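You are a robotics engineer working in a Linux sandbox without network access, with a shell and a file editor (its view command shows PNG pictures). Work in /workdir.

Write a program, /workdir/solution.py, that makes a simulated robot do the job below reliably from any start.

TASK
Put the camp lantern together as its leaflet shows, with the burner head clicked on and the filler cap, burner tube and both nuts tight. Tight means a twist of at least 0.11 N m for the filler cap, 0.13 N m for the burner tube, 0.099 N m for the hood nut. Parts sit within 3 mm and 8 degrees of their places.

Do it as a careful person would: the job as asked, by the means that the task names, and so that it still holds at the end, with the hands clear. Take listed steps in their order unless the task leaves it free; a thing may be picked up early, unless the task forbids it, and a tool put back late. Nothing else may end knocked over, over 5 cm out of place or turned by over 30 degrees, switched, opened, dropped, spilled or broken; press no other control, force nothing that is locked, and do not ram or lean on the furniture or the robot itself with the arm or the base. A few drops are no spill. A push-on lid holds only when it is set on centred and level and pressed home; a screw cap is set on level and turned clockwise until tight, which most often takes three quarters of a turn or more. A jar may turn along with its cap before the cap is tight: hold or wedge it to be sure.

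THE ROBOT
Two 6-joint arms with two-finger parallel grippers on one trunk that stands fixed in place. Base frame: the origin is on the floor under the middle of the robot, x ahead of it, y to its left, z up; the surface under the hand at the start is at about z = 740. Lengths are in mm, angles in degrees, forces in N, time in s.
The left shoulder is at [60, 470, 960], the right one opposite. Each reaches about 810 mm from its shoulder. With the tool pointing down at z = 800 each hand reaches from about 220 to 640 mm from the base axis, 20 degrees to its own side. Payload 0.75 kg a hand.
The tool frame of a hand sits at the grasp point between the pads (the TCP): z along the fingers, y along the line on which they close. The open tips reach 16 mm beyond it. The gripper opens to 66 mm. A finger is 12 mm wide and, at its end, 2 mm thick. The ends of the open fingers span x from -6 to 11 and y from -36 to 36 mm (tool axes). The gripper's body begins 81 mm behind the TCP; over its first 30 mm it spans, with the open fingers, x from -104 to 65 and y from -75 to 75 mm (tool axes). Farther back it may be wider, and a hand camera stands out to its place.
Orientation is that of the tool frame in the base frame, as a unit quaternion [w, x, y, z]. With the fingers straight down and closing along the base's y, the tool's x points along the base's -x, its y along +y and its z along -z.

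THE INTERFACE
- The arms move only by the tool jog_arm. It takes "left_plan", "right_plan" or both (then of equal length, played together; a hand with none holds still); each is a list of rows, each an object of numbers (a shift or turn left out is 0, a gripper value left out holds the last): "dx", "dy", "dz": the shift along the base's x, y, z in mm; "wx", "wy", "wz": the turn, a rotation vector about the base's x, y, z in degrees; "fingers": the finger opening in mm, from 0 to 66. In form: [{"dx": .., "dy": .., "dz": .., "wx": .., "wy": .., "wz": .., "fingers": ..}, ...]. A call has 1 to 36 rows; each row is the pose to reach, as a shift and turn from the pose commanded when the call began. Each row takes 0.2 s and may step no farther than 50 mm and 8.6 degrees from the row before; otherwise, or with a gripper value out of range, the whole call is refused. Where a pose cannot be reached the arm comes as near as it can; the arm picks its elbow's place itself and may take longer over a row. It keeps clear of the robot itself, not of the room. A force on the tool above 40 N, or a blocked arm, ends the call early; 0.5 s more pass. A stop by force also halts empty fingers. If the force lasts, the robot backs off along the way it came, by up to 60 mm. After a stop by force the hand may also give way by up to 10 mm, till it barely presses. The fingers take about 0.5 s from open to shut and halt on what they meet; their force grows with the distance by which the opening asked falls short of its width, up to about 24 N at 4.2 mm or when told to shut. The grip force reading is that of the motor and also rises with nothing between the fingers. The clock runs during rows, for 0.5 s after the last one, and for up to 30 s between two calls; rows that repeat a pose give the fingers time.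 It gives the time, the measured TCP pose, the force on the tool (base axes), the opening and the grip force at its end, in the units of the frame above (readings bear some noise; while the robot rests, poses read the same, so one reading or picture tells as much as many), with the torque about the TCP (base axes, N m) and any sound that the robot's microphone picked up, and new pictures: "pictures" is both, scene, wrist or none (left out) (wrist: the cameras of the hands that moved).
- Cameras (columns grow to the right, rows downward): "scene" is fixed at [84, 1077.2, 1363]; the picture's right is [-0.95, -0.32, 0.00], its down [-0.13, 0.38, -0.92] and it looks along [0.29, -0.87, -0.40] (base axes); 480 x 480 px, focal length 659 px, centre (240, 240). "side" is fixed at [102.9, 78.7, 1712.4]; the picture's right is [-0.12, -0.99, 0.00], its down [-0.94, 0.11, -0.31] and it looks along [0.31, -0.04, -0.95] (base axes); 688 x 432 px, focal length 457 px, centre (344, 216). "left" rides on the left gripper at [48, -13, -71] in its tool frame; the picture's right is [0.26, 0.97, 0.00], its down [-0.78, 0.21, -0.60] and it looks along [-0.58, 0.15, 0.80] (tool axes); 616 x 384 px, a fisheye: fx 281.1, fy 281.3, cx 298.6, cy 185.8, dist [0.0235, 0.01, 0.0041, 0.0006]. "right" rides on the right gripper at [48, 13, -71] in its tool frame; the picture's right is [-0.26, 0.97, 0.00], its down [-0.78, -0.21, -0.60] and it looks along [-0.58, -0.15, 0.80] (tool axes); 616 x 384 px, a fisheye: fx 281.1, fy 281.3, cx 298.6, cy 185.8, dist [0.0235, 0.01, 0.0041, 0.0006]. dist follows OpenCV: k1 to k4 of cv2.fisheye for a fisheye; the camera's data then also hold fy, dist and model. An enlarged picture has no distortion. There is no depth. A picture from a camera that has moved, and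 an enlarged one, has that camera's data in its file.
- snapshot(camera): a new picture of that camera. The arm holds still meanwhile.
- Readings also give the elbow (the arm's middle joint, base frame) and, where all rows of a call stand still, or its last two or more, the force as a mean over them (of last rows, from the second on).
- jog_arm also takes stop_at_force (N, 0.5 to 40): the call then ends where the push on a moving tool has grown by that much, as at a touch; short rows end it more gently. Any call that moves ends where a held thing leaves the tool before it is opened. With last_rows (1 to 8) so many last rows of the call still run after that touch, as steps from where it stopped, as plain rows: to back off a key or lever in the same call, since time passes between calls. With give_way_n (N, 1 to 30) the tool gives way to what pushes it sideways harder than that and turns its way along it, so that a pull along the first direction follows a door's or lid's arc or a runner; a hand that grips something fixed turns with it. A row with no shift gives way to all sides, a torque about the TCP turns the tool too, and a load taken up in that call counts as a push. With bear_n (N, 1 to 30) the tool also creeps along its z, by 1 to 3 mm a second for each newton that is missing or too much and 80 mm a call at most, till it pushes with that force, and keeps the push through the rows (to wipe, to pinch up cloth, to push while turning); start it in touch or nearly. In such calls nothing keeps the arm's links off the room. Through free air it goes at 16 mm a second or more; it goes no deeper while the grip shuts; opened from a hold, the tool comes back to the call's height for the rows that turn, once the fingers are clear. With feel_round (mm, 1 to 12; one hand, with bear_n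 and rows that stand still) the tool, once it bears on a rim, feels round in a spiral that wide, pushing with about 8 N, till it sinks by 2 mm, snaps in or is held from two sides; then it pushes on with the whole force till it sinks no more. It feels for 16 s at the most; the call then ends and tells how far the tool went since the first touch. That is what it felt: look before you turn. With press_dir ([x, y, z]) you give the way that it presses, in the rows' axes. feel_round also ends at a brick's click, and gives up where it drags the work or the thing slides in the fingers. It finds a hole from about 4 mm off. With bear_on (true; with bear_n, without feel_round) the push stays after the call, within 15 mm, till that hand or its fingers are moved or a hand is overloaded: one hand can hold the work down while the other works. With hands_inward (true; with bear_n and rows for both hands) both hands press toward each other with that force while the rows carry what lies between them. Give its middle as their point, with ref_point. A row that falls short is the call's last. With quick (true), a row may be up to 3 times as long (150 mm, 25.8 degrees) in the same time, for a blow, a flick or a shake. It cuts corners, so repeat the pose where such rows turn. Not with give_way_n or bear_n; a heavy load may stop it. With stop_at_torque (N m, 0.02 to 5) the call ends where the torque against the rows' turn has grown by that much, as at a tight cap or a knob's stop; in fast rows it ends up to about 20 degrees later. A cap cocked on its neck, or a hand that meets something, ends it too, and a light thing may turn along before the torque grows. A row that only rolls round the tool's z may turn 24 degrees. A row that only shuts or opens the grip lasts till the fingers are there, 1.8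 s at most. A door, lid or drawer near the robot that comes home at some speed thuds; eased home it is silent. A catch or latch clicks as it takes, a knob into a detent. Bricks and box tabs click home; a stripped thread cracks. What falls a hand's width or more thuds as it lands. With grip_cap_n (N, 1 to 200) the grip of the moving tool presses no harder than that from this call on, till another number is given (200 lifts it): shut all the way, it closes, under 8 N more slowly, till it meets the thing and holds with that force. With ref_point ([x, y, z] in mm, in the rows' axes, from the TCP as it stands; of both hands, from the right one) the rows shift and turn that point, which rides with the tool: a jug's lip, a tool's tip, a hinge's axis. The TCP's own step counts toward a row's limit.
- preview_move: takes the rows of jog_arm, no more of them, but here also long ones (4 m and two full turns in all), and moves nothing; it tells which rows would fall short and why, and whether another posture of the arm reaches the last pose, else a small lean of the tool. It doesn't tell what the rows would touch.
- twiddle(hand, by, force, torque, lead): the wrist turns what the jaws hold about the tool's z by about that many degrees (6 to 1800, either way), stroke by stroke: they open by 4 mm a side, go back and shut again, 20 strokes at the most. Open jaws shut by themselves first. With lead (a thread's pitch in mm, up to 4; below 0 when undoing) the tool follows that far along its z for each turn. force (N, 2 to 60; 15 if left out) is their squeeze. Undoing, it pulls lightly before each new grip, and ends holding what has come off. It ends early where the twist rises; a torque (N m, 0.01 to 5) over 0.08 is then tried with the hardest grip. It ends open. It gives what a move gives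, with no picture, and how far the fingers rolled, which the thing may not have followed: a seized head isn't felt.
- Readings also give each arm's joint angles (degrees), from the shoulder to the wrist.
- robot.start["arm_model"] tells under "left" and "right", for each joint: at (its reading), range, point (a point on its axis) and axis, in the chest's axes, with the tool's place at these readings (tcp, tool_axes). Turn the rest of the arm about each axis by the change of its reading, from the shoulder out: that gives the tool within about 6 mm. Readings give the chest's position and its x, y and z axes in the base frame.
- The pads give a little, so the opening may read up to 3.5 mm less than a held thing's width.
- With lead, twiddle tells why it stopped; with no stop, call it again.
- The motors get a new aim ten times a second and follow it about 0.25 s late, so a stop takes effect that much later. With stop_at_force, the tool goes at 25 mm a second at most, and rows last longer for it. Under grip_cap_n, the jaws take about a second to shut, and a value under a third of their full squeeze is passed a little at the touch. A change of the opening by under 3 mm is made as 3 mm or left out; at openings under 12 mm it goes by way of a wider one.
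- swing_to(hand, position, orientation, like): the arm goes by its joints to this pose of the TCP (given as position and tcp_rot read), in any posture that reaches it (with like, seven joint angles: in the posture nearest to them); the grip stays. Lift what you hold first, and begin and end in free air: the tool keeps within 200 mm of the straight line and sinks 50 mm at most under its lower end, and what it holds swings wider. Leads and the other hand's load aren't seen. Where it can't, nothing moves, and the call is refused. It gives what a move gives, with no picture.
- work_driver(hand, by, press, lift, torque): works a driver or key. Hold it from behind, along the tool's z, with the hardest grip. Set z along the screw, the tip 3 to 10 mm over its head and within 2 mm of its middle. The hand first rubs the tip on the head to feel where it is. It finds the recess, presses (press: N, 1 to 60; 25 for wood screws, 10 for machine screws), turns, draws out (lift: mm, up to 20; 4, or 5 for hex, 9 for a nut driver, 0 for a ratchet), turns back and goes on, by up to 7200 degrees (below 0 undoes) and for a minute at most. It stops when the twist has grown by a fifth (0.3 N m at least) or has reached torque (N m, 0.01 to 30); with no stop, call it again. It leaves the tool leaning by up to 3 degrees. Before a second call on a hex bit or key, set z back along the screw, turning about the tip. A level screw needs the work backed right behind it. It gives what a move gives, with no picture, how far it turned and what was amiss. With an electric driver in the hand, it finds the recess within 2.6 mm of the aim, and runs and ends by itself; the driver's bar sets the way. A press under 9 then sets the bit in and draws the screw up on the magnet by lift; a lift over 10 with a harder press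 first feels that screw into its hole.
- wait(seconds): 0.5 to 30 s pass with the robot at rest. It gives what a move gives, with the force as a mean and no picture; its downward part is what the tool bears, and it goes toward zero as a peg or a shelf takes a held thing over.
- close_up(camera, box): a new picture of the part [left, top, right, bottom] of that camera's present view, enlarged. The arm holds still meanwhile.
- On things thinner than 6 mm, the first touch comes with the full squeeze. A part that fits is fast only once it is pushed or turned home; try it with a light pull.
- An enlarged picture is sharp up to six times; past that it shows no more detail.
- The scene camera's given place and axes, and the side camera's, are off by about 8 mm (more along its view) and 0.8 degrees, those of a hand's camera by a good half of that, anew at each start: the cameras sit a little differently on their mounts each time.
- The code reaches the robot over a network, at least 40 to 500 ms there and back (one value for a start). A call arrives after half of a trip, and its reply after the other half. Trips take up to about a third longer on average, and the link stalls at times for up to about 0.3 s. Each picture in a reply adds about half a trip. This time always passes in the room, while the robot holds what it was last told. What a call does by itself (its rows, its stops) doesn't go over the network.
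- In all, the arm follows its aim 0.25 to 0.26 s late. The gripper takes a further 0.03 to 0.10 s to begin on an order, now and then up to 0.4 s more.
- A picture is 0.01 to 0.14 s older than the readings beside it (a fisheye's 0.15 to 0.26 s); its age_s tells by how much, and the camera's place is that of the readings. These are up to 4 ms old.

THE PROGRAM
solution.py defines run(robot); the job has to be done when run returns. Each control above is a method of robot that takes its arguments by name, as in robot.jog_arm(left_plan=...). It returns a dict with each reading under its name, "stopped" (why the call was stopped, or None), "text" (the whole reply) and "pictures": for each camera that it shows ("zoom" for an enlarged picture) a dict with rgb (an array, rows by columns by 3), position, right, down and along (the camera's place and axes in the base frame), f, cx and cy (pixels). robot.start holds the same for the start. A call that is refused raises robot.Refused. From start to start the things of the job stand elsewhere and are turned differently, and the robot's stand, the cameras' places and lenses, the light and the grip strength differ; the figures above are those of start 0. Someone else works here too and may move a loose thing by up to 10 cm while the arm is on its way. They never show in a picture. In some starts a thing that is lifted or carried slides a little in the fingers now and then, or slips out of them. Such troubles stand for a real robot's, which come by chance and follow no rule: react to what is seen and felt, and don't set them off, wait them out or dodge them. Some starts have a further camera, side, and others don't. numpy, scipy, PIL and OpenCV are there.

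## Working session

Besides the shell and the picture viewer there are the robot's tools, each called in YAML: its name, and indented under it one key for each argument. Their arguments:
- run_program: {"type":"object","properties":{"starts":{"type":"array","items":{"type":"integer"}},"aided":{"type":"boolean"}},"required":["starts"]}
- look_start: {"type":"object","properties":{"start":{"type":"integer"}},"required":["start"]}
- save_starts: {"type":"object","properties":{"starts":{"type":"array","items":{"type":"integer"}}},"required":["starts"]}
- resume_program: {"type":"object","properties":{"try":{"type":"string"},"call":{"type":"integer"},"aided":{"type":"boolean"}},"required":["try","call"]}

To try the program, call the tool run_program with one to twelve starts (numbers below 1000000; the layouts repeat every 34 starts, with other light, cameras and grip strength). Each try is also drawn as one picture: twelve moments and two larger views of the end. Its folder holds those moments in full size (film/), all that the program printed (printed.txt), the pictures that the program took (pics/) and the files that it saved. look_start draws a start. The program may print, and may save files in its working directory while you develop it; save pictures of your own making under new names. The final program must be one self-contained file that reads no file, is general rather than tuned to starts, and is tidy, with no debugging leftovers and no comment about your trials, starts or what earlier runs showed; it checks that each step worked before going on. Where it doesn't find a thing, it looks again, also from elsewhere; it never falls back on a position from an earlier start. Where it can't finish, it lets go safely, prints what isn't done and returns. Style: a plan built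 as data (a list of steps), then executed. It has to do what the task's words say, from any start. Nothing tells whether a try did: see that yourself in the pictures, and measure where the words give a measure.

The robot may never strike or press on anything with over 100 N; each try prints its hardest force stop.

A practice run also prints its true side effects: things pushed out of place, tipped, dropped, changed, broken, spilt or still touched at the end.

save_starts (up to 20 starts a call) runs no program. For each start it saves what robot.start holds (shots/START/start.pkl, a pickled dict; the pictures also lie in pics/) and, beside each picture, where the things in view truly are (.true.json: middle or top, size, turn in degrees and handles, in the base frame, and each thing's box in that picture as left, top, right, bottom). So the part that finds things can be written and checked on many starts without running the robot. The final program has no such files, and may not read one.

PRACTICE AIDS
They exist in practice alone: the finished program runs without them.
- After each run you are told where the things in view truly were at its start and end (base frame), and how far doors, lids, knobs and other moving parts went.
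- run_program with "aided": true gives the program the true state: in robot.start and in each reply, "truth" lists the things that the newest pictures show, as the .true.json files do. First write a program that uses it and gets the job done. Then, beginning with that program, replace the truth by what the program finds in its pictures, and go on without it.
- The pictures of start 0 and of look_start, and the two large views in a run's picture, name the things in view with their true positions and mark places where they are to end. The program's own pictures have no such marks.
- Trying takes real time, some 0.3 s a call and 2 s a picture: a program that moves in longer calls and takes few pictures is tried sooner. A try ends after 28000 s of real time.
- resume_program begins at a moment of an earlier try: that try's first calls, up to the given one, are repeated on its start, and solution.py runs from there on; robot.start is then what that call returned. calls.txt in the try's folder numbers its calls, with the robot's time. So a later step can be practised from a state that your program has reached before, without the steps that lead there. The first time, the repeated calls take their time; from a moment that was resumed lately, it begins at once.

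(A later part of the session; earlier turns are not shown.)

```bash
cd /workdir; cat src/c_shapes.py src/d_arm.py dev/lib.py dev/build.sh dev/x1.py
```

```text
# -------------------------------------------------------------- the things

TABLE = 740.0
ROD = 36.5      # from the lantern's axis to a rod
PORT = 41.0     # from the tank's axis to the pump bush and to the filler neck


def hole(radius, z, at):
    return Lathe([(radius + 0.5, z + 0.01, 0), (radius, z + 0.01), (radius, z - 0.01, 0)], at)


def rim(corners):
    return Lines([(corners[i], corners[i - 1]) for i in range(len(corners))])


SHAPES = {
    "tank": [
        Lathe([(0, 0), (58.6, 0), (58.6, 2.3, 0), (56.4, 5.2), (56.4, 42.1, 0), (55.9, 45.5, 0),
               (54.4, 48.5, 0), (52.2, 50.8, 0), (50.5, 52.1), (23.4, 52.1), (23.4, 55.1),
               (21.4, 57.1), (0, 57.1)]),
        Lathe([(8.4, 52.1), (8.4, 56.5), (8.1, 57.1), (5.45, 57.1), (5.45, 40)], (0, PORT)),
        Lathe([(7.95, 52.1), (7.95, 61.0), (6.95, 62.1), (0, 62.1)], (0, -PORT)),
        Hull(box((-6, 6), (-7, 7), (57.1, 85)) + box((-4.5, 4.5), (-5.5, 5.5), (87.1,))),
        Lathe([(3.9, 87.1), (3.9, 96.3), (2.95, 98.1), (0, 98.1)]),
        Placed([Lathe([(0, 65.4), (10.75, 65.4), (10.75, 72.5), (0, 72.5)]),
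                Lathe([(2.4, 56.4, 0), (2.4, 65.4)])], pose((0, 0, 36.1), (0, -90, 0)))],
    "block": [Hull(box((-65, 65), (-85, 85), (0, 27)))],
    "plunger": [Lathe([(2.45, 8, 0), (2.45, 36.4), (8.2, 36.4), (8.8, 37.1), (8.8, 48.9),
                       (7.85, 50), (0, 50)])],
    "cap": [Lathe([(0, 0), (12, 0), (12, 9.45), (12, 12.9), (11, 14), (0, 14)])],
    "collar": [Lathe([(23.95, 0), (27, 0), (27, 27.3), (26.65, 27.8), (23.95, 27.8),
                      (23.95, 0)])],
    "frame": [
        Lathe([(0, 0), (42.35, 0.2), (42.35, 4), (31.85, 4), (31.85, 10), (29.15, 10), (29.15, 4),
               (12.8, 4), (12.8, 9), (0, 9)]),
        rim([(6.2, 8.2, 9), (-6.2, 8.2, 9), (-6.2, -8.2, 9), (6.2, -8.2, 9)]),
        *(Lathe([(2.3, 4), (2.3, 73.4), (2.3, 83.7), (1.5, 85), (0, 85)], (0, y))
          for y in (ROD, -ROD))],
    "tube": [Lathe([(0, 0), (8.75, 0), (8.75, 12.4), (6.5, 12.4), (6.5, 22), (4, 22), (4, 27),
                    (3, 28), (0, 28)])],
    "head": [Lathe([(0, 0), (13, 0), (13, 3.3), (8.05, 3.3), (8.05, 12.4, 0), (6.5, 14.5),
                    (0, 14.5)])],
    "mantle": [Lathe([(0, 0), (11.5, 0), (11.5, 11.6), (11.5, 11.9, 0), (12, 17.6, 0),
                      (10.5, 22.6, 0), (6.2, 26, 0), (2.9, 27, 0), (0, 27)])],
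    "globe": [Placed([Lathe([(26.5, 0), (28.8, 0), (28.8, 68), (26.5, 68), (26.5, 0)])],
                     clear=True)],
    "hood": [Lathe([(0, 0), (47.2, 0), (47.2, 2.9), (20.65, 2.9), (20.65, 11.9, 0),
                    (19.9, 12.8, 0), (10, 15.3, 0), (0, 16)]),
             *(hole(3.1, 2.9, (0, y)) for y in (ROD, -ROD))],
    "nut": [Lathe([(0, 0), (5.55, 0), (5.55, 10.3), (8, 10.3), (8, 20.5), (7.55, 21), (2.8, 21),
                   (2.8, 10, 0)])],
}


# ---------------------------------------------------------------- the arms

class Trouble(Exception):
    """A step that did not work."""


def spin(axis, degrees):
    """Rotation matrices about y or z, for any number of angles."""
    c, s = np.cos(np.radians(degrees)), np.sin(np.radians(degrees))
    o, i = 0 * c, 0 * c + 1
    rows = [c, o, s, o, i, o, -s, o, c] if axis == "y" else [c, -s, o, s, c, o, o, o, i]
    return np.stack(rows, -1).reshape(*np.shape(c), 3, 3)


def pointing(tcp, heading, lean=0.0, roll=0.0):
    """A tool pose: the fingers lean from straight down toward the heading; without
    roll they close across the heading and the camera is on the near side."""
    T = np.eye(4)
    T[:3, :3] = spin("z", heading) @ spin("y", 180.0 - lean) @ spin("z", roll)
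    T[:3, 3] = tcp
    return T


class Links:
    """The kinematics of an arm.  Its angles are the waist's, the upper arm's from
    upright, the elbow's bend, the forearm's roll, the wrist's bend and the hand's roll."""

    def __init__(self, start, side):
        model = start["arm_model"][side]
        shoulder, elbow, wrist = np.array(model["point"])[[1, 3, 5]]
        self.shoulder = start["chest position"] + shoulder @ np.array(start["chest axes"])
        self.upper, self.fore = norm(elbow - shoulder), norm(wrist - elbow)
        self.hand = norm(model["tcp"] - wrist)

    def chain(self, q):
        """The tool's pose, and each joint's axis and a point on it."""
        waist = spin("z", q[0])
        upper = waist @ spin("y", q[1])
        fore = upper @ spin("y", q[2]) @ spin("z", q[3])
        elbow = self.shoulder + self.upper * upper[:, 2]
        wrist = elbow + self.fore * fore[:, 2]
        T = np.eye(4)
        T[:3, :3] = fore @ spin("y", q[4]) @ spin("z", q[5])
        T[:3, 3] = wrist + self.hand * T[:3, 2]
        axes = np.array([waist[:, 2], waist[:, 1], waist[:, 1], fore[:, 2], fore[:, 1], T[:3, 2]])
        return T, axes, np.array([self.shoulder, self.shoulder, elbow, wrist, wrist, wrist])

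    def pose(self, q):
        return self.chain(q)[0]

    def rates(self, q, point):
        """How a point that rides with the tool shifts and turns for a degree of each joint."""
        _, axes, points = self.chain(q)
        return np.c_[np.radians(np.cross(axes, point - points)), axes].T

    def angles(self, T):
        """The angles for a pose; the elbow is straight where it is out of reach."""
        w = T[:3, 3] - self.hand * T[:3, 2] - self.shoulder
        cos = (w @ w - self.upper ** 2 - self.fore ** 2) / (2 * self.upper * self.fore)
        bend = np.arccos(np.clip(cos, -1, 1))
        lift = (np.arctan2(norm(w[:2]), w[2])
                - np.arctan2(self.fore * np.sin(bend), self.upper + self.fore * np.cos(bend)))
        q = np.degrees([np.arctan2(w[1], w[0]), lift, bend])
        R = (spin("z", q[0]) @ spin("y", q[1] + q[2])).T @ T[:3, :3]
        return np.r_[q, np.degrees([np.arctan2(R[1, 2], R[0, 2]), np.arccos(R[2, 2].clip(-1, 1)),
                                    np.arctan2(R[2, 1], -R[2, 0])])]

    @staticmethod
    def room(q):
        """By how many degrees the angles keep clear of the limits and of straight joints."""
        return min(78 - q[1], q[2] - 16, 160 - q[2], 100 - abs(q[3]), q[4] - 15, 122 - q[4],
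                   170 - abs(q[5]))


class Arm:
    """An arm with soft joints.  Each joint trails its aim by up to its PLAY, so a move
    aims past its goal by that much, and the readings are used to correct what is left."""

    PLAY = np.array([0.10, 1.22, 0.28, 0.14, 0.14, 0.08])

    def __init__(self, robot, side):
        self.robot, self.side = robot, side
        self.links = Links(robot.start, side)
        self.offsets = np.zeros(6)
        self.read(robot.start)
        self.aim = self.q.copy()
        self.camera = inv(self.links.pose(self.q)) @ camera_pose(robot.start["pictures"][side])

    def read(self, reply):
        w, *xyz = reply[self.side + "_tcp_rot"]
        turn = Rotation.from_quat([*xyz, w]).as_rotvec(degrees=True)
        self.q = self.links.angles(pose(reply[self.side + "_position"], turn))
        self.gap = reply[self.side + "_finger_gap"]
        self.force = np.array(reply[self.side + "_contact_force"])
        self.torque = np.array(reply[self.side + "_torque"])
        self.reply = reply

    @property
    def tool(self):
        """Where the tool is thought to be."""
        return self.links.pose(self.q + self.offsets)

    def angles(self, T):
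        """The readings at which the tool has this pose."""
        return self.links.angles(T) - self.offsets

    def send(self, aims, fingers=None, **options):
        """Takes the motors' aims through these angles; tells whether they got there."""
        steps = [self.aim]
        for aim in aims:
            step = inv(self.links.pose(steps[-1])) @ self.links.pose(aim)
            count = int(max(norm(step[:3, 3]) / 42, norm(turn_of(step)) / 7.8)) + 1
            steps += list(np.linspace(steps[-1], aim, count + 1)[1:])
        for first in range(1, len(steps), 36):
            base, rows = self.links.pose(self.aim), []
            for aim in steps[first:first + 36]:
                T = self.links.pose(aim)
                change = np.r_[T[:3, 3] - base[:3, 3], turn_of(T @ inv(base))]
                rows.append(dict(zip(("dx", "dy", "dz", "wx", "wy", "wz"), change.tolist())))
                if fingers is not None:
                    rows[-1]["fingers"] = float(fingers)
            self.read(self.robot.jog_arm(**{self.side + "_plan": rows}, **options))
            self.aim = aim
            if self.reply["stopped"]:
                self.aim = self.q.copy()
                return False
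        return True

    def follow(self, path, free=True, **options):
        """Leads the joints along a path of readings, with their play taken up."""
        before, lag, aims = self.q, self.aim - self.q, []
        for last, q in zip([self.q, *path], path):
            lag = np.where(abs(q - last) > 0.01, np.sign(q - last) * self.PLAY, lag)
            aims += [q + lag] if aims else [last + lag, q + lag]
        nudge = np.array([0, 0, 0, 0, 0, 1.2])
        done = self.send(aims[:-1] + [aims[-1] + nudge, aims[-1]], **options)
        if free and done:
            moved = (self.q - before) * np.sign(lag) > 0.15
            moved |= abs(self.q - before) > 2
            self.aim = self.q + np.where(moved, lag, (self.aim - self.q).clip(-self.PLAY, self.PLAY))
        return done

    def line(self, target, pace=25.0, **options):
        """Moves the tool straight to a pose, by pace mm a row at the most."""
        here = self.tool
        shift, turn = target[:3, 3] - here[:3, 3], turn_of(inv(here) @ target)
        count = int(max(norm(shift) / pace, norm(turn) / 7)) + 1
        path = [self.angles(pose(t * shift) @ here @ pose(turn=t * turn))
                for t in np.arange(1, count + 1) / count]
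        if min(self.links.room(q) for q in path) < -4:
            raise Trouble("out of reach")
        return self.follow(path, **options)

    def error(self, target, point=(0, 0, 0)):
        """The shift of a point of the tool, and the turn, that are missing to a pose."""
        return apply(target, point) - apply(self.tool, point), turn_of(target @ inv(self.tool))

    def settle(self, target, across=0.5, height=1.5, tilt=0.8, point=(0, 0, 0), tries=8):
        """Corrects the pose till a point of the tool is that near its place."""
        for _ in range(tries):
            shift, turn = self.error(target, point)
            if abs(shift[2]) > height or norm(turn[:2]) > tilt:
                self.follow([self.angles(target)])
            elif norm(shift[:2]) > across or abs(turn[2]) > tilt:
                J = self.links.rates(self.q + self.offsets, apply(self.tool, point))
                step = np.zeros(6)
                step[[0, 4, 5]] = np.linalg.solve(J[[0, 1, 5]][:, [0, 4, 5]], [*shift[:2], turn[2]])
                self.follow([self.q + np.where(abs(step) > (0.02, 0, 0, 0, 0.06, 0.3), step, 0)])
            else:
                return True
        return False
import sys,pickle,json,glob,os
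sys.path.insert(0,'/workdir/dev')
for _f in sorted(glob.glob('/workdir/src/*.py')): exec(compile(open(_f).read(),_f,'exec'))
np.set_printoptions(suppress=True,linewidth=200,precision=2)
def load(run):
    d=glob.glob(f'/workdir/runs/{run:03d}_*')[0]
    L=pickle.load(open(d+'/log.pkl','rb'))
    for l in L:
        if 'png' in l: l['pic']['rgb']=cv2.imdecode(l['png'],1)
    return L
def draw(p,things,others=(),sp=5.0,z=1,cols=((255,0,255),(0,255,255),(255,255,0),(0,255,0)),crop=None,gain=1.0):
    im=cv2.resize((p.rgb*float(gain)).clip(0,255).astype('u1'),None,fx=z,fy=z,interpolation=cv2.INTER_CUBIC)
    for i,t in enumerate(things):
        x,_=p.visible_edges(t,[o for o in list(things)+list(others) if o is not t],sp)
        for u in (p.project(x)+.5)*z-.5: cv2.circle(im,(int(u[0]*8),int(u[1]*8)),5,cols[i%len(cols)],-1,cv2.LINE_AA,3)
    if crop is not None: im=im[int(crop[1]*z):int(crop[3]*z),int(crop[0]*z):int(crop[2]*z)]
    return im
def show(ims,cols=3,rot=True,out='/workdir/dev/m.png',s=1.0,labels=None):
    h=max(i.shape[0] for i in ims);w=max(i.shape[1] for i in ims)
    M=np.zeros((h*((len(ims)+cols-1)//cols),w*cols,3),'u1')
    for k,i in enumerate(ims):
        i=np.ascontiguousarray(i[::-1,::-1] if rot else i)
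        if labels: cv2.putText(i,str(labels[k]),(4,22),0,0.7,(255,255,0),2)
        M[k//cols*h:k//cols*h+i.shape[0],k%cols*w:k%cols*w+i.shape[1]]=i
    if s!=1: M=cv2.resize(M,None,fx=s,fy=s,interpolation=cv2.INTER_AREA)
    cv2.imwrite(out,M[...,::-1])
def rays(p,uv):
    uv=np.asarray(uv,float)
    return unit(np.concatenate([(uv-p.centre)/p.f,np.ones(uv.shape[:-1]+(1,))],-1))@p.at[:3,:3].T
#!/bin/bash
# build.sh [extra files]: src/*.py (+ extras) -> solution.py
cd /workdir; cat src/*.py "$@" > solution.py; python3 -m py_compile solution.py && wc -l solution.py
def run(robot):
    np.set_printoptions(suppress=True,linewidth=200,precision=2)
    f=open('out.txt','w'); a=Arm(robot,'left'); r=Arm(robot,'right')
    r.line(pointing((300,-300,1000),30))
    rng=np.random.default_rng(int(abs(a.q[0])*100))
    old=a.follow; S={}
    def fol(path,**k):
        q0=a.q.copy(); l0=a.aim-a.q; d=old(path,**k); e=a.error(S['t']); c=spin('z',-a.q[0])
        print('  want',path[-1]-q0,'got',a.q-q0,'err',c@e[0],c@e[1],file=f,flush=True); return d
    a.follow=fol
    for i in range(10):
        P=np.array([300,10,880])+rng.uniform(-1,1,3)*(40,30,15); yaw=rng.uniform(-90,20)
        print('up',file=f); S['t']=pointing(P+(5,5,40),yaw); a.line(S['t'])
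        print('hover',file=f); S['t']=pointing(P,yaw); a.line(S['t'],12)
        ok=a.settle(S['t'])
        print('down',ok,file=f); S['t']=pose((0,0,-6))@S['t']; a.line(S['t'],3)
```

View /workdir/start0/pics/000_side.png

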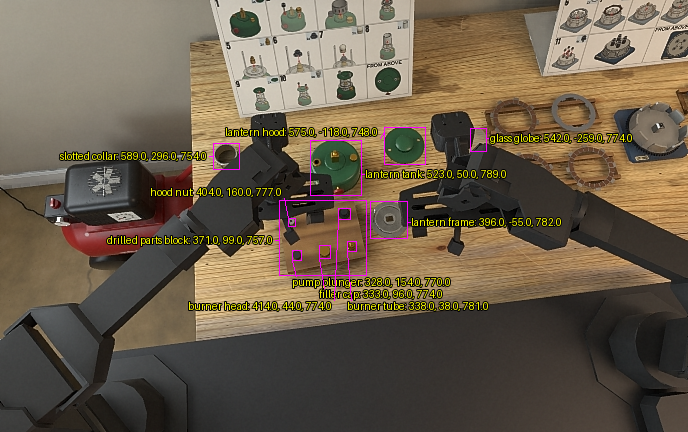

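```bash
cd /workdir; cat dev/layouts.py dev/t8.py dev/t7.py dev/t6.py dev/shapes0.py dev/ba.py dev/plot.py dev/mont.py; cat shots/0/pics/000_side.true.json | head -c 2500
```

```text
import json,glob,pickle,numpy as np,cv2
def truth(s):
    T={}
    for f in glob.glob(f'/workdir/shots/{s}/pics/*.true.json'):
        for t in json.load(open(f))['things']:
            T[(t['name'],tuple(t['centre']))]=t
    return list(T.values())
def start(s): return pickle.load(open(f'/workdir/shots/{s}/start.pkl','rb'))
if __name__=='__main__':
    tiles=[]
    for s in [0,5,19,24,26,31,28,23,20,6,2,33]:
        p=start(s)['pictures']['side']
        xs=np.arange(820,120,-2.);ys=np.arange(500,-450,-2.)
        X,Y=np.meshgrid(xs,ys,indexing='ij')
        d=np.stack([X,Y,0*X+740],-1)-p['position']
        u=p['cx']+p['f']*(d@p['right'])/(d@p['along']);v=p['cy']+p['f']*(d@p['down'])/(d@p['along'])
        im=cv2.remap(p['rgb'],u.astype('f4'),v.astype('f4'),cv2.INTER_LINEAR)
        px=lambda x,y:(int((500-y)/2),int((820-x)/2))
        cv2.circle(im,px(60,470),280,(255,0,0),1);cv2.circle(im,px(60,-470),280,(0,0,255),1)
        for x in range(200,800,100): cv2.putText(im,str(x),(0,px(x,0)[1]+3),0,0.3,(0,255,255));cv2.line(im,(20,px(x,0)[1]),(470,px(x,0)[1]),(0,200,200),1)
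        for y in range(-400,500,100): cv2.putText(im,str(y),(px(0,y)[0]-8,345),0,0.3,(0,255,255))
        for t in truth(s):
            c=t['centre']
            if 'block' in t['name']:
                a=np.radians(t['yaw']);e1=np.array([np.cos(a),np.sin(a)])*85;e2=np.array([-np.sin(a),np.cos(a)])*65
                cv2.polylines(im,[np.array([px(*(np.array(c[:2])+i*e1+j*e2)) for i,j in((1,1),(1,-1),(-1,-1),(-1,1))])],True,(255,0,255))
            else: cv2.circle(im,px(*c[:2]),int(t['size'][0]/4),(255,0,255))
        cv2.putText(im,str(s),(440,20),0,0.6,(255,255,0))
        tiles.append(im)
    M=np.vstack([np.hstack(tiles[i:i+3]) for i in range(0,12,3)])
    cv2.imwrite('/workdir/dev/m.png',M[...,::-1])
from lib import *
from layouts import start,truth
NM={'pump plunger':'plunger','slotted collar':'collar','lantern frame':'frame','hard mantle':'mantle','glass globe':'globe','lantern hood':'hood','filler cap':'cap','burner tube':'tube','burner head':'head','hood nut':'nut','drilled parts block':'block','lantern tank':'tank'}
def true_poses(T):
    return [(NM[t['name']],upright((*t['centre'][:2],t['foot_top_z'][0]),t['yaw']+90)) for t in T if t['name'] in NM]
def tool(r,h):
    q=r[h+'_tcp_rot'];T=np.eye(4);T[:3,:3]=Rotation.from_quat([*q[1:],q[0]]).as_matrix();T[:3,3]=r[h+'_position'];return T
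def finger_hulls(gap):
    return [Hull((np.array([(8.1,0,16.2),(-1.9,0,16.2),(8.1,1.5,16.2),(-1.9,1.5,16.2),(21,7,-50),(-26,7,-50),(21,24,-40),(-24,24,-40),(28,7,-50),(28,24,-50)])+(0,gap/2,0))*(1,s,1),plain=True) for s in(1,-1)]
if __name__=='__main__':
  ims=[]
  for s in range(34):
    S=start(s);tp=true_poses(truth(s));out=''
    for h in('left','right'):
        d=S['pictures'][h];T=tool(S,h);p=Picture(d,camera_pose(d),[Placed(finger_hulls(66),T)])
        O=pose((450,50 if h=='left' else -50,750))
        sol=[Placed(SHAPES[n],inv(O)@a) for n,a in tp if n!='globe']
        f=fit([p],sol,O,[20,20,8,3,3,3],search=40);f=fit([p],sol,f.at,[20,20,8,3,3,3])
        Tt=O@inv(f.at)@T
        out+=f" {h} {f.share:.2f} {f.count} dp {Tt[:3,3]-T[:3,3]} dr {turn_of(Tt@inv(T))}"
        if s<3: ims.append(draw(p,[Placed(sol,f.at)]))
    print(s,out)
  show(ims,2)
from t6 import *
def fl2(d): return fl({**d,'Xf':d['Xo'],'zb':d['zf']})
par=P('xf=11.12 zf=18.57 xb=0.77 xn=4.58 zn=0.84 y0=0.12 sl=3.70 t=0.4 Xb=-13.09 Xo=17.4 Yo=12.5 Nf=7.68 Nb=-2.94')
G=[V[:3],V[4:7]]
poses=[pose((-2.04,-2.54,.5)),pose((1.7,6.04,-.3))]
par,poses=ba(fl2,par,G,poses,sched=(8,8,6,6,5,4,3,3,2.5,2,2),psig=3,spread=(3,3,3,.3,.3,.3),priors=[np.eye(4)]*2)
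for p in poses: print(p[:3,3],turn_of(p))
R={'left':[],'right':[]};GG=[];PP=[]
for s in range(34):
    S=start(s)
    for h in R:
        d=S['pictures'][h];p=Picture(d,inv(tool(S,h))@camera_pose(d));p.gap=S[h+'_finger_gap']
        f=fit([p],fl2(par)(p),np.eye(4),[4,4,4,.4,.4,.4],search=9)
        f=fit([p],fl2(par)(p),f.at,[4,4,4,.4,.4,.4])
        R[h].append(np.r_[f.at[:3,3],turn_of(f.at),f.share,p.eye,p.f,p.centre]);GG.append([p]);PP.append(f.at)
for h in R:
    A=np.array(R[h]);print(h);print(A[:8]);print('mean',A.mean(0));print('sd',A.std(0))
from t3 import *
from layouts import start
def fl(d):
    p=NS(d)
    def f(v):
        out=[]
        for s in(1,-1):
            g=v.gap/2
            yi=lambda z:p.y0+p.sl*(17-z)/37
            F=(p.xf,yi(p.zf),p.zf);B=(p.xb,yi(p.zb),p.zb);N=(p.xn,yi(p.zn),p.zn);Fo=(p.xf,yi(p.zf)+p.t,p.zf)
            e=[(F,B),(B,(p.Xb,yi(-20),-20)),(Fo,(p.Xo,p.Yo,-10)),(F,(p.Xf,yi(-10),-10)),(N,(p.Nf,yi(-15),-15)),(N,(p.Nb,yi(-20),-20))]
            out.append(Lines((np.array(e)+(0,g,0))*(1,s,1)))
        return out
    return f
par=P('xf=10.2 zf=19.2 xb=1.1 zb=17.4 xn=4.25 zn=1 y0=0.1 sl=3.8 t=0.4 Xb=-13 Xo=16.6 Yo=12.5 Xf=20 Nf=10 Nb=-4')
if __name__=='__main__':
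    G=[V[:3],V[4:7]]
    poses=[pose((-1.78,-2.46,.26)),pose((1.8,6.04,-.26))]
    par,poses=ba(fl,par,G,poses,sched=(16,14,12,10,8,8,6,6,5,4,3,3,2.5,2,2),psig=3,spread=(3,3,3,.3,.3,.3),priors=[np.eye(4)]*2)
    for p in poses: print(p[:3,3],turn_of(p))
    show([draw(v,[Placed(fl(par)(v),poses[g])],gain=2.2,sp=8) for v,g in ((V[0],0),(V[2],0),(V[4],1),(V[6],1))],2,rot=False)
from ba import *
def plunger(d):
    p=NS(d); return [Lathe([(p.s,20,0),(p.s,p.k0),(p.r0,p.k0),(p.r,p.k0+p.c0),(p.r,p.k1),(p.r2,50),(0,50)])]
def cap(d):
    p=NS(d); return [Lathe([(0,0),(p.r,0),(p.r,p.g),(p.r,p.k1),(p.r2,p.h),(0,p.h)])]
def tube(d):
    p=NS(d); return [Lathe([(0,0),(p.r,0),(p.r,p.a1),(p.r1,p.a2),(p.m,p.a2),(p.m,p.b),(p.t,p.b),(p.t,p.c1),(p.t2,p.h),(0,p.h)])]
def nut(d):
    p=NS(d); return [Lathe([(0,0),(p.s,0),(p.s,p.a),(p.r,p.a),(p.r,p.k1),(p.r2,p.h),(p.i,p.h),(p.i,10,0)])]
def head(d):
    p=NS(d); return [Lathe([(0,0),(p.r,0),(p.r,p.a),(p.m,p.a),(p.m,p.b,0),(p.t,p.h),(0,p.h)])]
def mantle(d):
    p=NS(d); return [Lathe([(0,0),(p.r,0),(p.r,p.a),(p.R,p.a+.3,0),(p.R2,p.b,0),(p.R3,p.c,0),(p.R4,p.d,0),(p.R5,p.h,0),(0,p.h)])]
def collar(d):
    p=NS(d); return [Lathe([(p.i,0),(p.r,0),(p.r,p.a),(p.r2,p.h),(p.i,p.h),(p.i,0)])]
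def frame(d):
    p=NS(d)
    h=[(p.hx,p.hy,p.b),(-p.hx,p.hy,p.b),(-p.hx,-p.hy,p.b),(p.hx,-p.hy,p.b)]
    return [Lathe([(0,0),(p.r,p.z0),(p.r,p.a),(p.o,p.a),(p.o,p.c),(p.i,p.c),(p.i,p.f),(p.br,p.f),(p.br,p.b),(0,p.b)]),Lines([(h[i],h[i-1]) for i in range(4)])]+[
      Lathe([(p.s,p.a),(p.s,p.t0),(p.s,p.t1),(p.s2,p.h),(0,p.h)],(0,y)) for y in(p.y,-p.y)]
def hood(d):
    p=NS(d); return [Lathe([(0,0),(p.r,0),(p.r,p.a),(p.k,p.a2),(p.k,p.b,0),(p.k2,p.c,0),(p.k3,p.d,0),(0,p.h)])]+[Lathe([(p.i+.5,p.a+.01,0),(p.i,p.a+.01),(p.i,p.a-.01,0)],(0,y)) for y in(p.y,-p.y)]
def block(d):
    p=NS(d); return [Hull(box((-p.x,p.x),(-p.y,p.y),(0,p.h)))]
S=dict(plunger=(plunger,'s=2.3 k0=37 r0=8.3 c0=0.6 r=8.8 k1=49 r2=7.8',('r',),[328,154,745],(0,0,44)),
 cap=(cap,'r=11.8 g=9.5 k1=13 r2=10.8 h=14',('h',),[333,96,767],(0,0,7)),
 tube=(tube,'r=8.8 a1=11.3 r1=8.1 a2=12 m=6.5 b=22 t=4 c1=26.6 t2=2.7 h=28',('h',),[338,38,767],(0,0,14)),
 nut=(nut,'s=5.3 a=10 r=7.6 k1=20.4 r2=7.1 h=21 i=2.7',('h',),[409,102,767],(0,0,14)),
 head=(head,'r=13 a=3 m=8 b=11.5 t=6.6 h=14',('r',),[414,44,767],(0,0,7)),
 mantle=(mantle,'r=11.5 a=11 R=11.8 R2=12 b=16 R3=11 c=21 R4=8 d=25 R5=3.5 h=27',('h',),[624,165,740],(0,0,14)),
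 collar=(collar,'r=27 a=27.4 r2=26.4 i=24 h=28',('r',),[589,296,740],(0,0,20)),
 frame=(frame,'r=42 z0=0 a=3 o=32.5 c=9 i=30 f=3 br=12 b=8 hx=6.4 hy=7.4 s=2.4 t0=74 t1=84 s2=1.5 h=85 y=38',('r',),[396,-55,740],(0,0,8)),
 hood=(hood,'r=47 a=2.5 a2=2.5 k=20 b=10 k2=18 c=13 k3=10 d=15.3 h=16 i=3.1 y=38',('r','h'),[575,-118,740],(0,0,3)))
if __name__=='__main__':
    ims=[]
    for nm in sys.argv[1:]:
        mk,par,fx,at,pv=S[nm];par=P(par)
        G=[[Picture(l['pic'],camera_pose(l['pic']))] for l in load(9) if l['tag']==nm]
        left=nm not in('frame','hood')
        g0=pose(np.array(at)+((5,0,3) if left else 0),(-1.1,.75,0) if left else (0,0,14 if nm=='hood' else 1))
        poses=[]
        for g in G:
            f=fit(g,mk(par),g0,[6,6,6,1,1,2],search=14,pivot=pv)
            f=fit(g,mk(par),f.at,[6,6,6,1,1,2],search=2,pivot=pv); poses.append(f.at)
        print(nm); par,poses=ba(mk,par,G,poses,fixed=fx,pivot=pv,sched=(12,10,8,6,5,4,4,3,3,2.5,2,2),spread=(6,6,6,1,1,2))
        for p in poses: print('  ',p[:3,3],turn_of(p))
        ims+=[draw(g[0],[Placed(mk(par),p)],sp=8,crop=(110,110,510,510) if nm in('plunger','cap','tube','nut','head','mantle') else None,gain=1.3) for g,p in list(zip(G,poses))[:2]]
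    show(ims,4 if ims[0].shape[0]<500 else 3)
from lib import *
from scipy.spatial import cKDTree
def ba(make,par,groups,poses,fixed=(),sched=(14,12,10,8,6,5,4,3,3,2.5,2,2,2),psig=1.5,spread=(5,5,5,2,2,2),pivot=(0,0,0),verbose=True,others=None,priors=None):
    par=dict(par); par0=dict(par); free=[k for k in par if k not in fixed]; poses=[p.copy() for p in poses]
    starts=[p@pose(pivot) for p in (priors or poses)]
    n=len(free); N=n+6*len(groups)
    for reach in sched:
        S=make(par); Sp=[make({**par,k:par[k]+1e-3}) for k in free]
        Js=[];Os=[];Ws=[]
        for gi,g in enumerate(groups):
            at=poses[gi]; here=at@pose(pivot)
            for v in g:
                th=Placed(S(v) if callable(S) else S,at); x,t=v.visible_edges(th,others[gi] if others else ())
                if len(x)==0: continue
                step=5.0/v.scale(at[:3,3])
                px,nr=v.across(x,t); off,w=nearest_edges(v,px,nr,reach)
                J=np.zeros((len(x),N))
                for j,s2 in enumerate(Sp):
                    e=Placed(s2(v) if callable(s2) else s2,at).edges(v.eye,step); d,i=cKDTree(np.c_[e[:,:3],0.01*abs(e[:,3:6])]).query(np.c_[x,0.01*abs(t)])
                    J[:,j]=np.where(d<0.02,((v.project(e[i,:3])-px)*nr).sum(1)/1e-3,0)
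                pull=np.stack([((v.project(x+0.01*a)-px)*nr).sum(1) for a in here[:3,:3].T],1)/0.01
                J[:,n+6*gi:n+6*gi+6]=np.c_[pull,np.radians(np.cross(apply(inv(at),x)-pivot,pull))]
                Js.append(J);Os.append(off);Ws.append(w)
        J=np.vstack(Js);o=np.concatenate(Os);w0=np.concatenate(Ws)
        off=[np.array([par[k]-par0[k] for k in free])]
        for s,p in zip(starts,poses):
            D=inv(s)@p@pose(pivot); off.append(np.r_[D[:3,3],turn_of(D)])
        off=np.concatenate(off); K=np.diag(1/np.r_[[psig]*n,list(spread)*len(groups)]**2); m=np.zeros(N)
        for _ in range(4):
            w=w0/(1+((o-J@m)/(0.35*reach))**2)/(1.2*reach)**2
            H=J.T*w@J+K; m=np.linalg.solve(H,J.T*w@o-K@off)
        for j,k in enumerate(free): par[k]+=m[j]
        for gi in range(len(groups)):
            q=m[n+6*gi:n+6*gi+6]; poses[gi]=poses[gi]@pose(pivot)@pose(q[:3],q[3:])@pose(np.negative(pivot))
    sd=np.sqrt(np.diag(np.linalg.inv(H)))
    if verbose:
        print('share %.2f'%np.mean(w0*(abs(o-J@m)<1.5)),' '.join(f'{k}={par[k]:.2f}'+(f'({sd[j]:.2f})' if sd[j]>.08 else '') for j,k in enumerate(free)))
    return par,poses
def P(s): return {a.split('=')[0]:float(a.split('=')[1].split('(')[0]) for a in s.split()}
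class NS:
    def __init__(s,d): s.__dict__.update(d)
import numpy as np,cv2
COL=[(255,0,0),(0,140,0),(0,0,255),(200,120,0),(160,0,160),(0,160,160),(0,0,0)]
def plot(series,w=440,h=300,title='',line=True):
    im=np.full((h,w,3),255,'u1');X=np.concatenate([s[0] for s in series]);Y=np.concatenate([s[1] for s in series])
    x0,x1,y0,y1=X.min(),X.max()+1e-9,Y.min(),Y.max()+1e-9
    f=lambda x,y:(int(45+(x-x0)/(x1-x0)*(w-55)),int(h-20-(y-y0)/(y1-y0)*(h-40)))
    for t in np.linspace(0,1,5):
        y=y0+t*(y1-y0);x=x0+t*(x1-x0);cv2.line(im,f(x0,y),f(x1,y),(220,)*3);cv2.putText(im,'%.2f'%y,(0,f(x0,y)[1]+4),0,.35,(0,0,0));cv2.line(im,f(x,y0),f(x,y1),(220,)*3);cv2.putText(im,'%.2f'%x,(f(x,y0)[0]-20,h-5),0,.35,(0,0,0))
    for k,(x,y) in enumerate(series):
        p=[f(a,b) for a,b in zip(x,y)]
        for a in p: cv2.circle(im,a,2,COL[k%7],-1)
        if line: cv2.polylines(im,[np.array(p)],False,COL[k%7],1,cv2.LINE_AA)
    cv2.putText(im,title,(50,12),0,.45,(0,0,0));return im
import sys
from PIL import Image, ImageDraw
def mont(files,out,cols=2,rot=False,scale=1.0,label=True):
    ims=[Image.open(f).convert('RGB') for f in files]
    if rot: ims=[i.rotate(180) for i in ims]
    if scale!=1: ims=[i.resize((int(i.width*scale),int(i.height*scale)),Image.LANCZOS) for i in ims]
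    w=max(i.width for i in ims);h=max(i.height for i in ims)
    rows=(len(ims)+cols-1)//cols
    M=Image.new('RGB',(w*cols,h*rows))
    for k,i in enumerate(ims):
        if label: ImageDraw.Draw(i).text((3,3),files[k].split('/')[-1],fill=(255,255,0))
        M.paste(i,((k%cols)*w,(k//cols)*h))
    M.save(out)
if __name__=='__main__':
    import argparse
    a=argparse.ArgumentParser();a.add_argument('f',nargs='+');a.add_argument('-c',type=int,default=2);a.add_argument('-r',action='store_true');a.add_argument('-s',type=float,default=1);a.add_argument('-o',default='/workdir/dev/m.png')
    a=a.parse_args(); mont(a.f,a.o,a.c,a.r,a.s)
{"time_s": 0.0, "things": [{"name": "pump plunger", "centre": [328.0, 154.0, 770.0], "size": [18.0, 18.0, 50.0], "yaw": -85.0, "tilt": 0, "foot_top_z": [745.0, 795.0], "box": [292, 250, 301, 260]}, {"name": "slotted collar", "centre": [589.0, 296.0, 754.0], "size": [54.0, 54.0, 28.0], "yaw": -55.0, "tilt": 0, "foot_top_z": [740.0, 768.0], "box": [213, 143, 239, 169]}, {"name": "lantern frame", "centre": [396.0, -55.0, 782.0], "size": [84.0, 84.0, 85.0], "yaw": -89.0, "tilt": 0, "foot_top_z": [740.0, 825.0], "box": [370, 201, 407, 238]}, {"name": "hard mantle", "centre": [624.0, 165.0, 754.0], "size": [24.0, 24.0, 27.0], "yaw": -100.0, "tilt": 0, "foot_top_z": [740.0, 767.0]}, {"name": "glass globe", "centre": [542.0, -259.0, 774.0], "size": [58.0, 58.0, 68.0], "yaw": -75.0, "tilt": 0, "foot_top_z": [740.0, 808.0], "box": [470, 128, 486, 151]}, {"name": "lantern hood", "centre": [575.0, -118.0, 748.0], "size": [94.0, 94.0, 16.0], "yaw": -76.0, "tilt": 0, "foot_top_z": [740.0, 756.0], "box": [384, 127, 425, 164]}, {"name": "filler cap", "centre": [333.0, 96.0, 774.0], "size": [24.0, 24.0, 14.0], "yaw": -85.0, "tilt": 0, "foot_top_z": [767.0, 781.0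], "box": [319, 245, 330, 258]}, {"name": "burner tube", "centre": [338.0, 38.0, 781.0], "size": [18.0, 18.0, 28.0], "yaw": -85.0, "tilt": 0, "foot_top_z": [767.0, 795.0], "box": [347, 241, 356, 251]}, {"name": "burner head", "centre": [414.0, 44.0, 774.0], "size": [26.0, 26.0, 14.0], "yaw": -85.0, "tilt": 0, "foot_top_z": [767.0, 781.0], "box": [338, 208, 350, 219]}, {"name": "hood nut", "centre": [404.0, 160.0, 777.0], "size": [16.0, 15.0, 21.0], "yaw": -85.0, "tilt": 0, "foot_top_z": [767.0, 788.0], "box": [288, 218, 295, 226]}, {"name": "hood nut", "centre": [409.0, 102.0, 777.0], "size": [16.0, 15.0, 21.0], "yaw": -85.0, "tilt": 0, "foot_top_z": [767.0, 788.0]}, {"name": "drilled parts block", "centre": [371.0, 99.0, 757.0], "size": [170.0, 130.0, 34.0], "yaw": -85.0, "tilt": 0, "foot_top_z": [740.0, 774.0], "box": [279, 200, 366, 275]}, {"name": "lantern tank", "centre": [523.0, 50.0, 789.0], "size": [116.0, 130.0, 98.0], "yaw": -90.0, "tilt": 0, "foot_top_z": [740.0, 838.0], "box": [310, 140, 361, 195]}]}
```

```bash
cd /workdir; for r in runs/00[3-9]*; do echo $r $(ls $r/pics 2>/dev/null | wc -l); done; ls runs/003_start0/pics runs/004_start0/pics | head -70; cat runs/003_start0/calls.txt | head -30
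```

```text
runs/003_start0 18
runs/004_start0 32
runs/005_start0 56
runs/006_start0 40
runs/007_start0 8
runs/008_start23 38
runs/009_start0 100
runs/003_start0/pics:
000_left.json
000_left.png
000_right.json
000_right.png
000_scene.json
000_scene.png
000_side.json
000_side.png
001_zoom.json
001_zoom.png
002_zoom.json
002_zoom.png
004_left.json
004_left.png
004_scene.json
004_scene.png
005_zoom.json
005_zoom.png

runs/004_start0/pics:
000_left.json
000_left.png
000_right.json
000_right.png
000_scene.json
000_scene.png
000_side.json
000_side.png
001_left.json
001_left.png
002_zoom.json
002_zoom.png
003_left.json
003_left.png
005_zoom.json
005_zoom.png
006_left.json
006_left.png
007_zoom.json
007_zoom.png
008_left.json
008_left.png
009_zoom.json
009_zoom.png
011_left.json
011_left.png
012_zoom.json
012_zoom.png
013_left.json
013_left.png
014_zoom.json
014_zoom.png
1 0.2 s close_up
2 0.9 s close_up
3 1.5 s preview_move
4 4.9 s jog_arm
5 5.7 s close_up
```

```bash
cd /workdir; python3 dev/mont.py runs/003_start0/pics/00{1,2,5}_zoom.png runs/004_start0/pics/*zoom.png -c 5 -s 0.4 -r
```

```text
(no output)
```

View /workdir/dev/m.png

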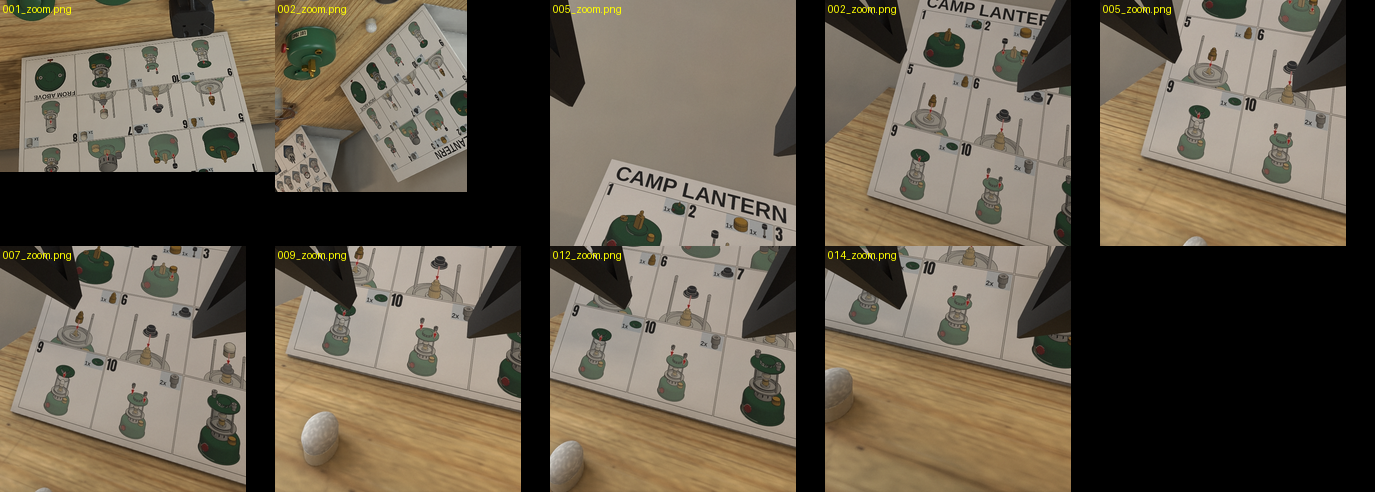

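```bash
cd /workdir; ls runs/005_start0/pics/*zoom.png runs/006_start0/pics/*zoom.png runs/007_start0/pics/*zoom.png| wc -l; python3 dev/mont.py runs/005_start0/pics/*zoom.png runs/006_start0/pics/*zoom.png runs/007_start0/pics/*zoom.png -c 7 -s 0.3 -r
```

```text
17ls: cannot access 'runs/007_start0/pics/*zoom.png': No such file or directory
Traceback (most recent call last):
  File "/workdir/dev/mont.py", line 17, in <module>
    a=a.parse_args(); mont(a.f,a.o,a.c,a.r,a.s)
                      ~~~~^^^^^^^^^^^^^^^^^^^^^
  File "/workdir/dev/mont.py", line 4, in mont
    ims=[Image.open(f).convert('RGB') for f in files]
         ~~~~~~~~~~^^^
FileNotFoundError: [Errno 2] No such file or directory: 'runs/007_start0/pics/*zoom.png'
```

View /workdir/dev/m.png

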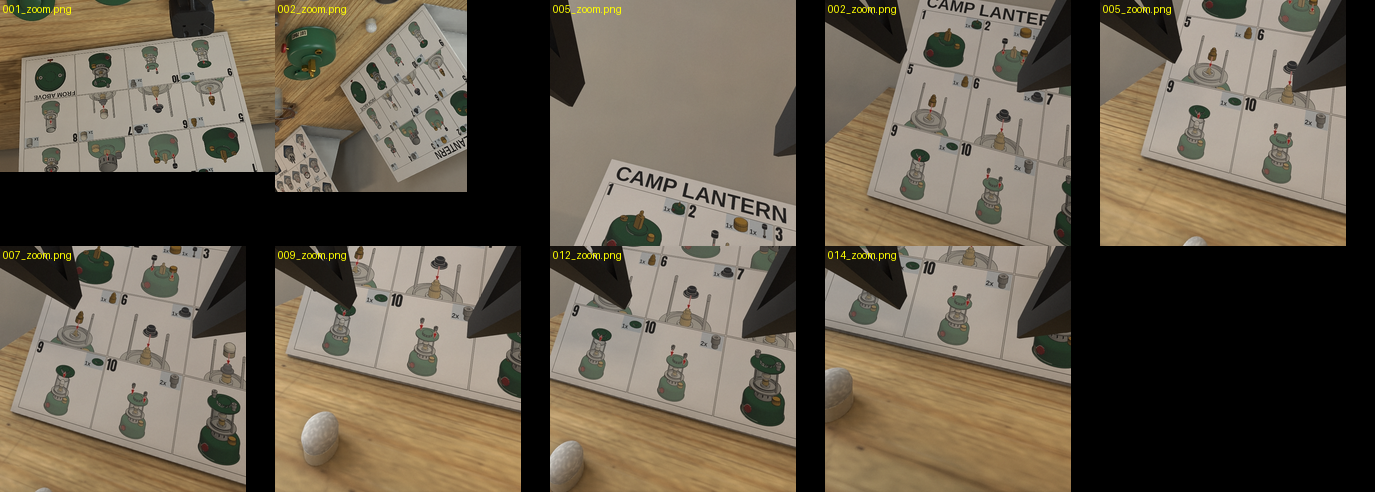

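```bash
cd /workdir; python3 dev/mont.py runs/005_start0/pics/*zoom.png runs/006_start0/pics/*zoom.png -c 6 -s 0.36 -r
```

```text
(no output)
```

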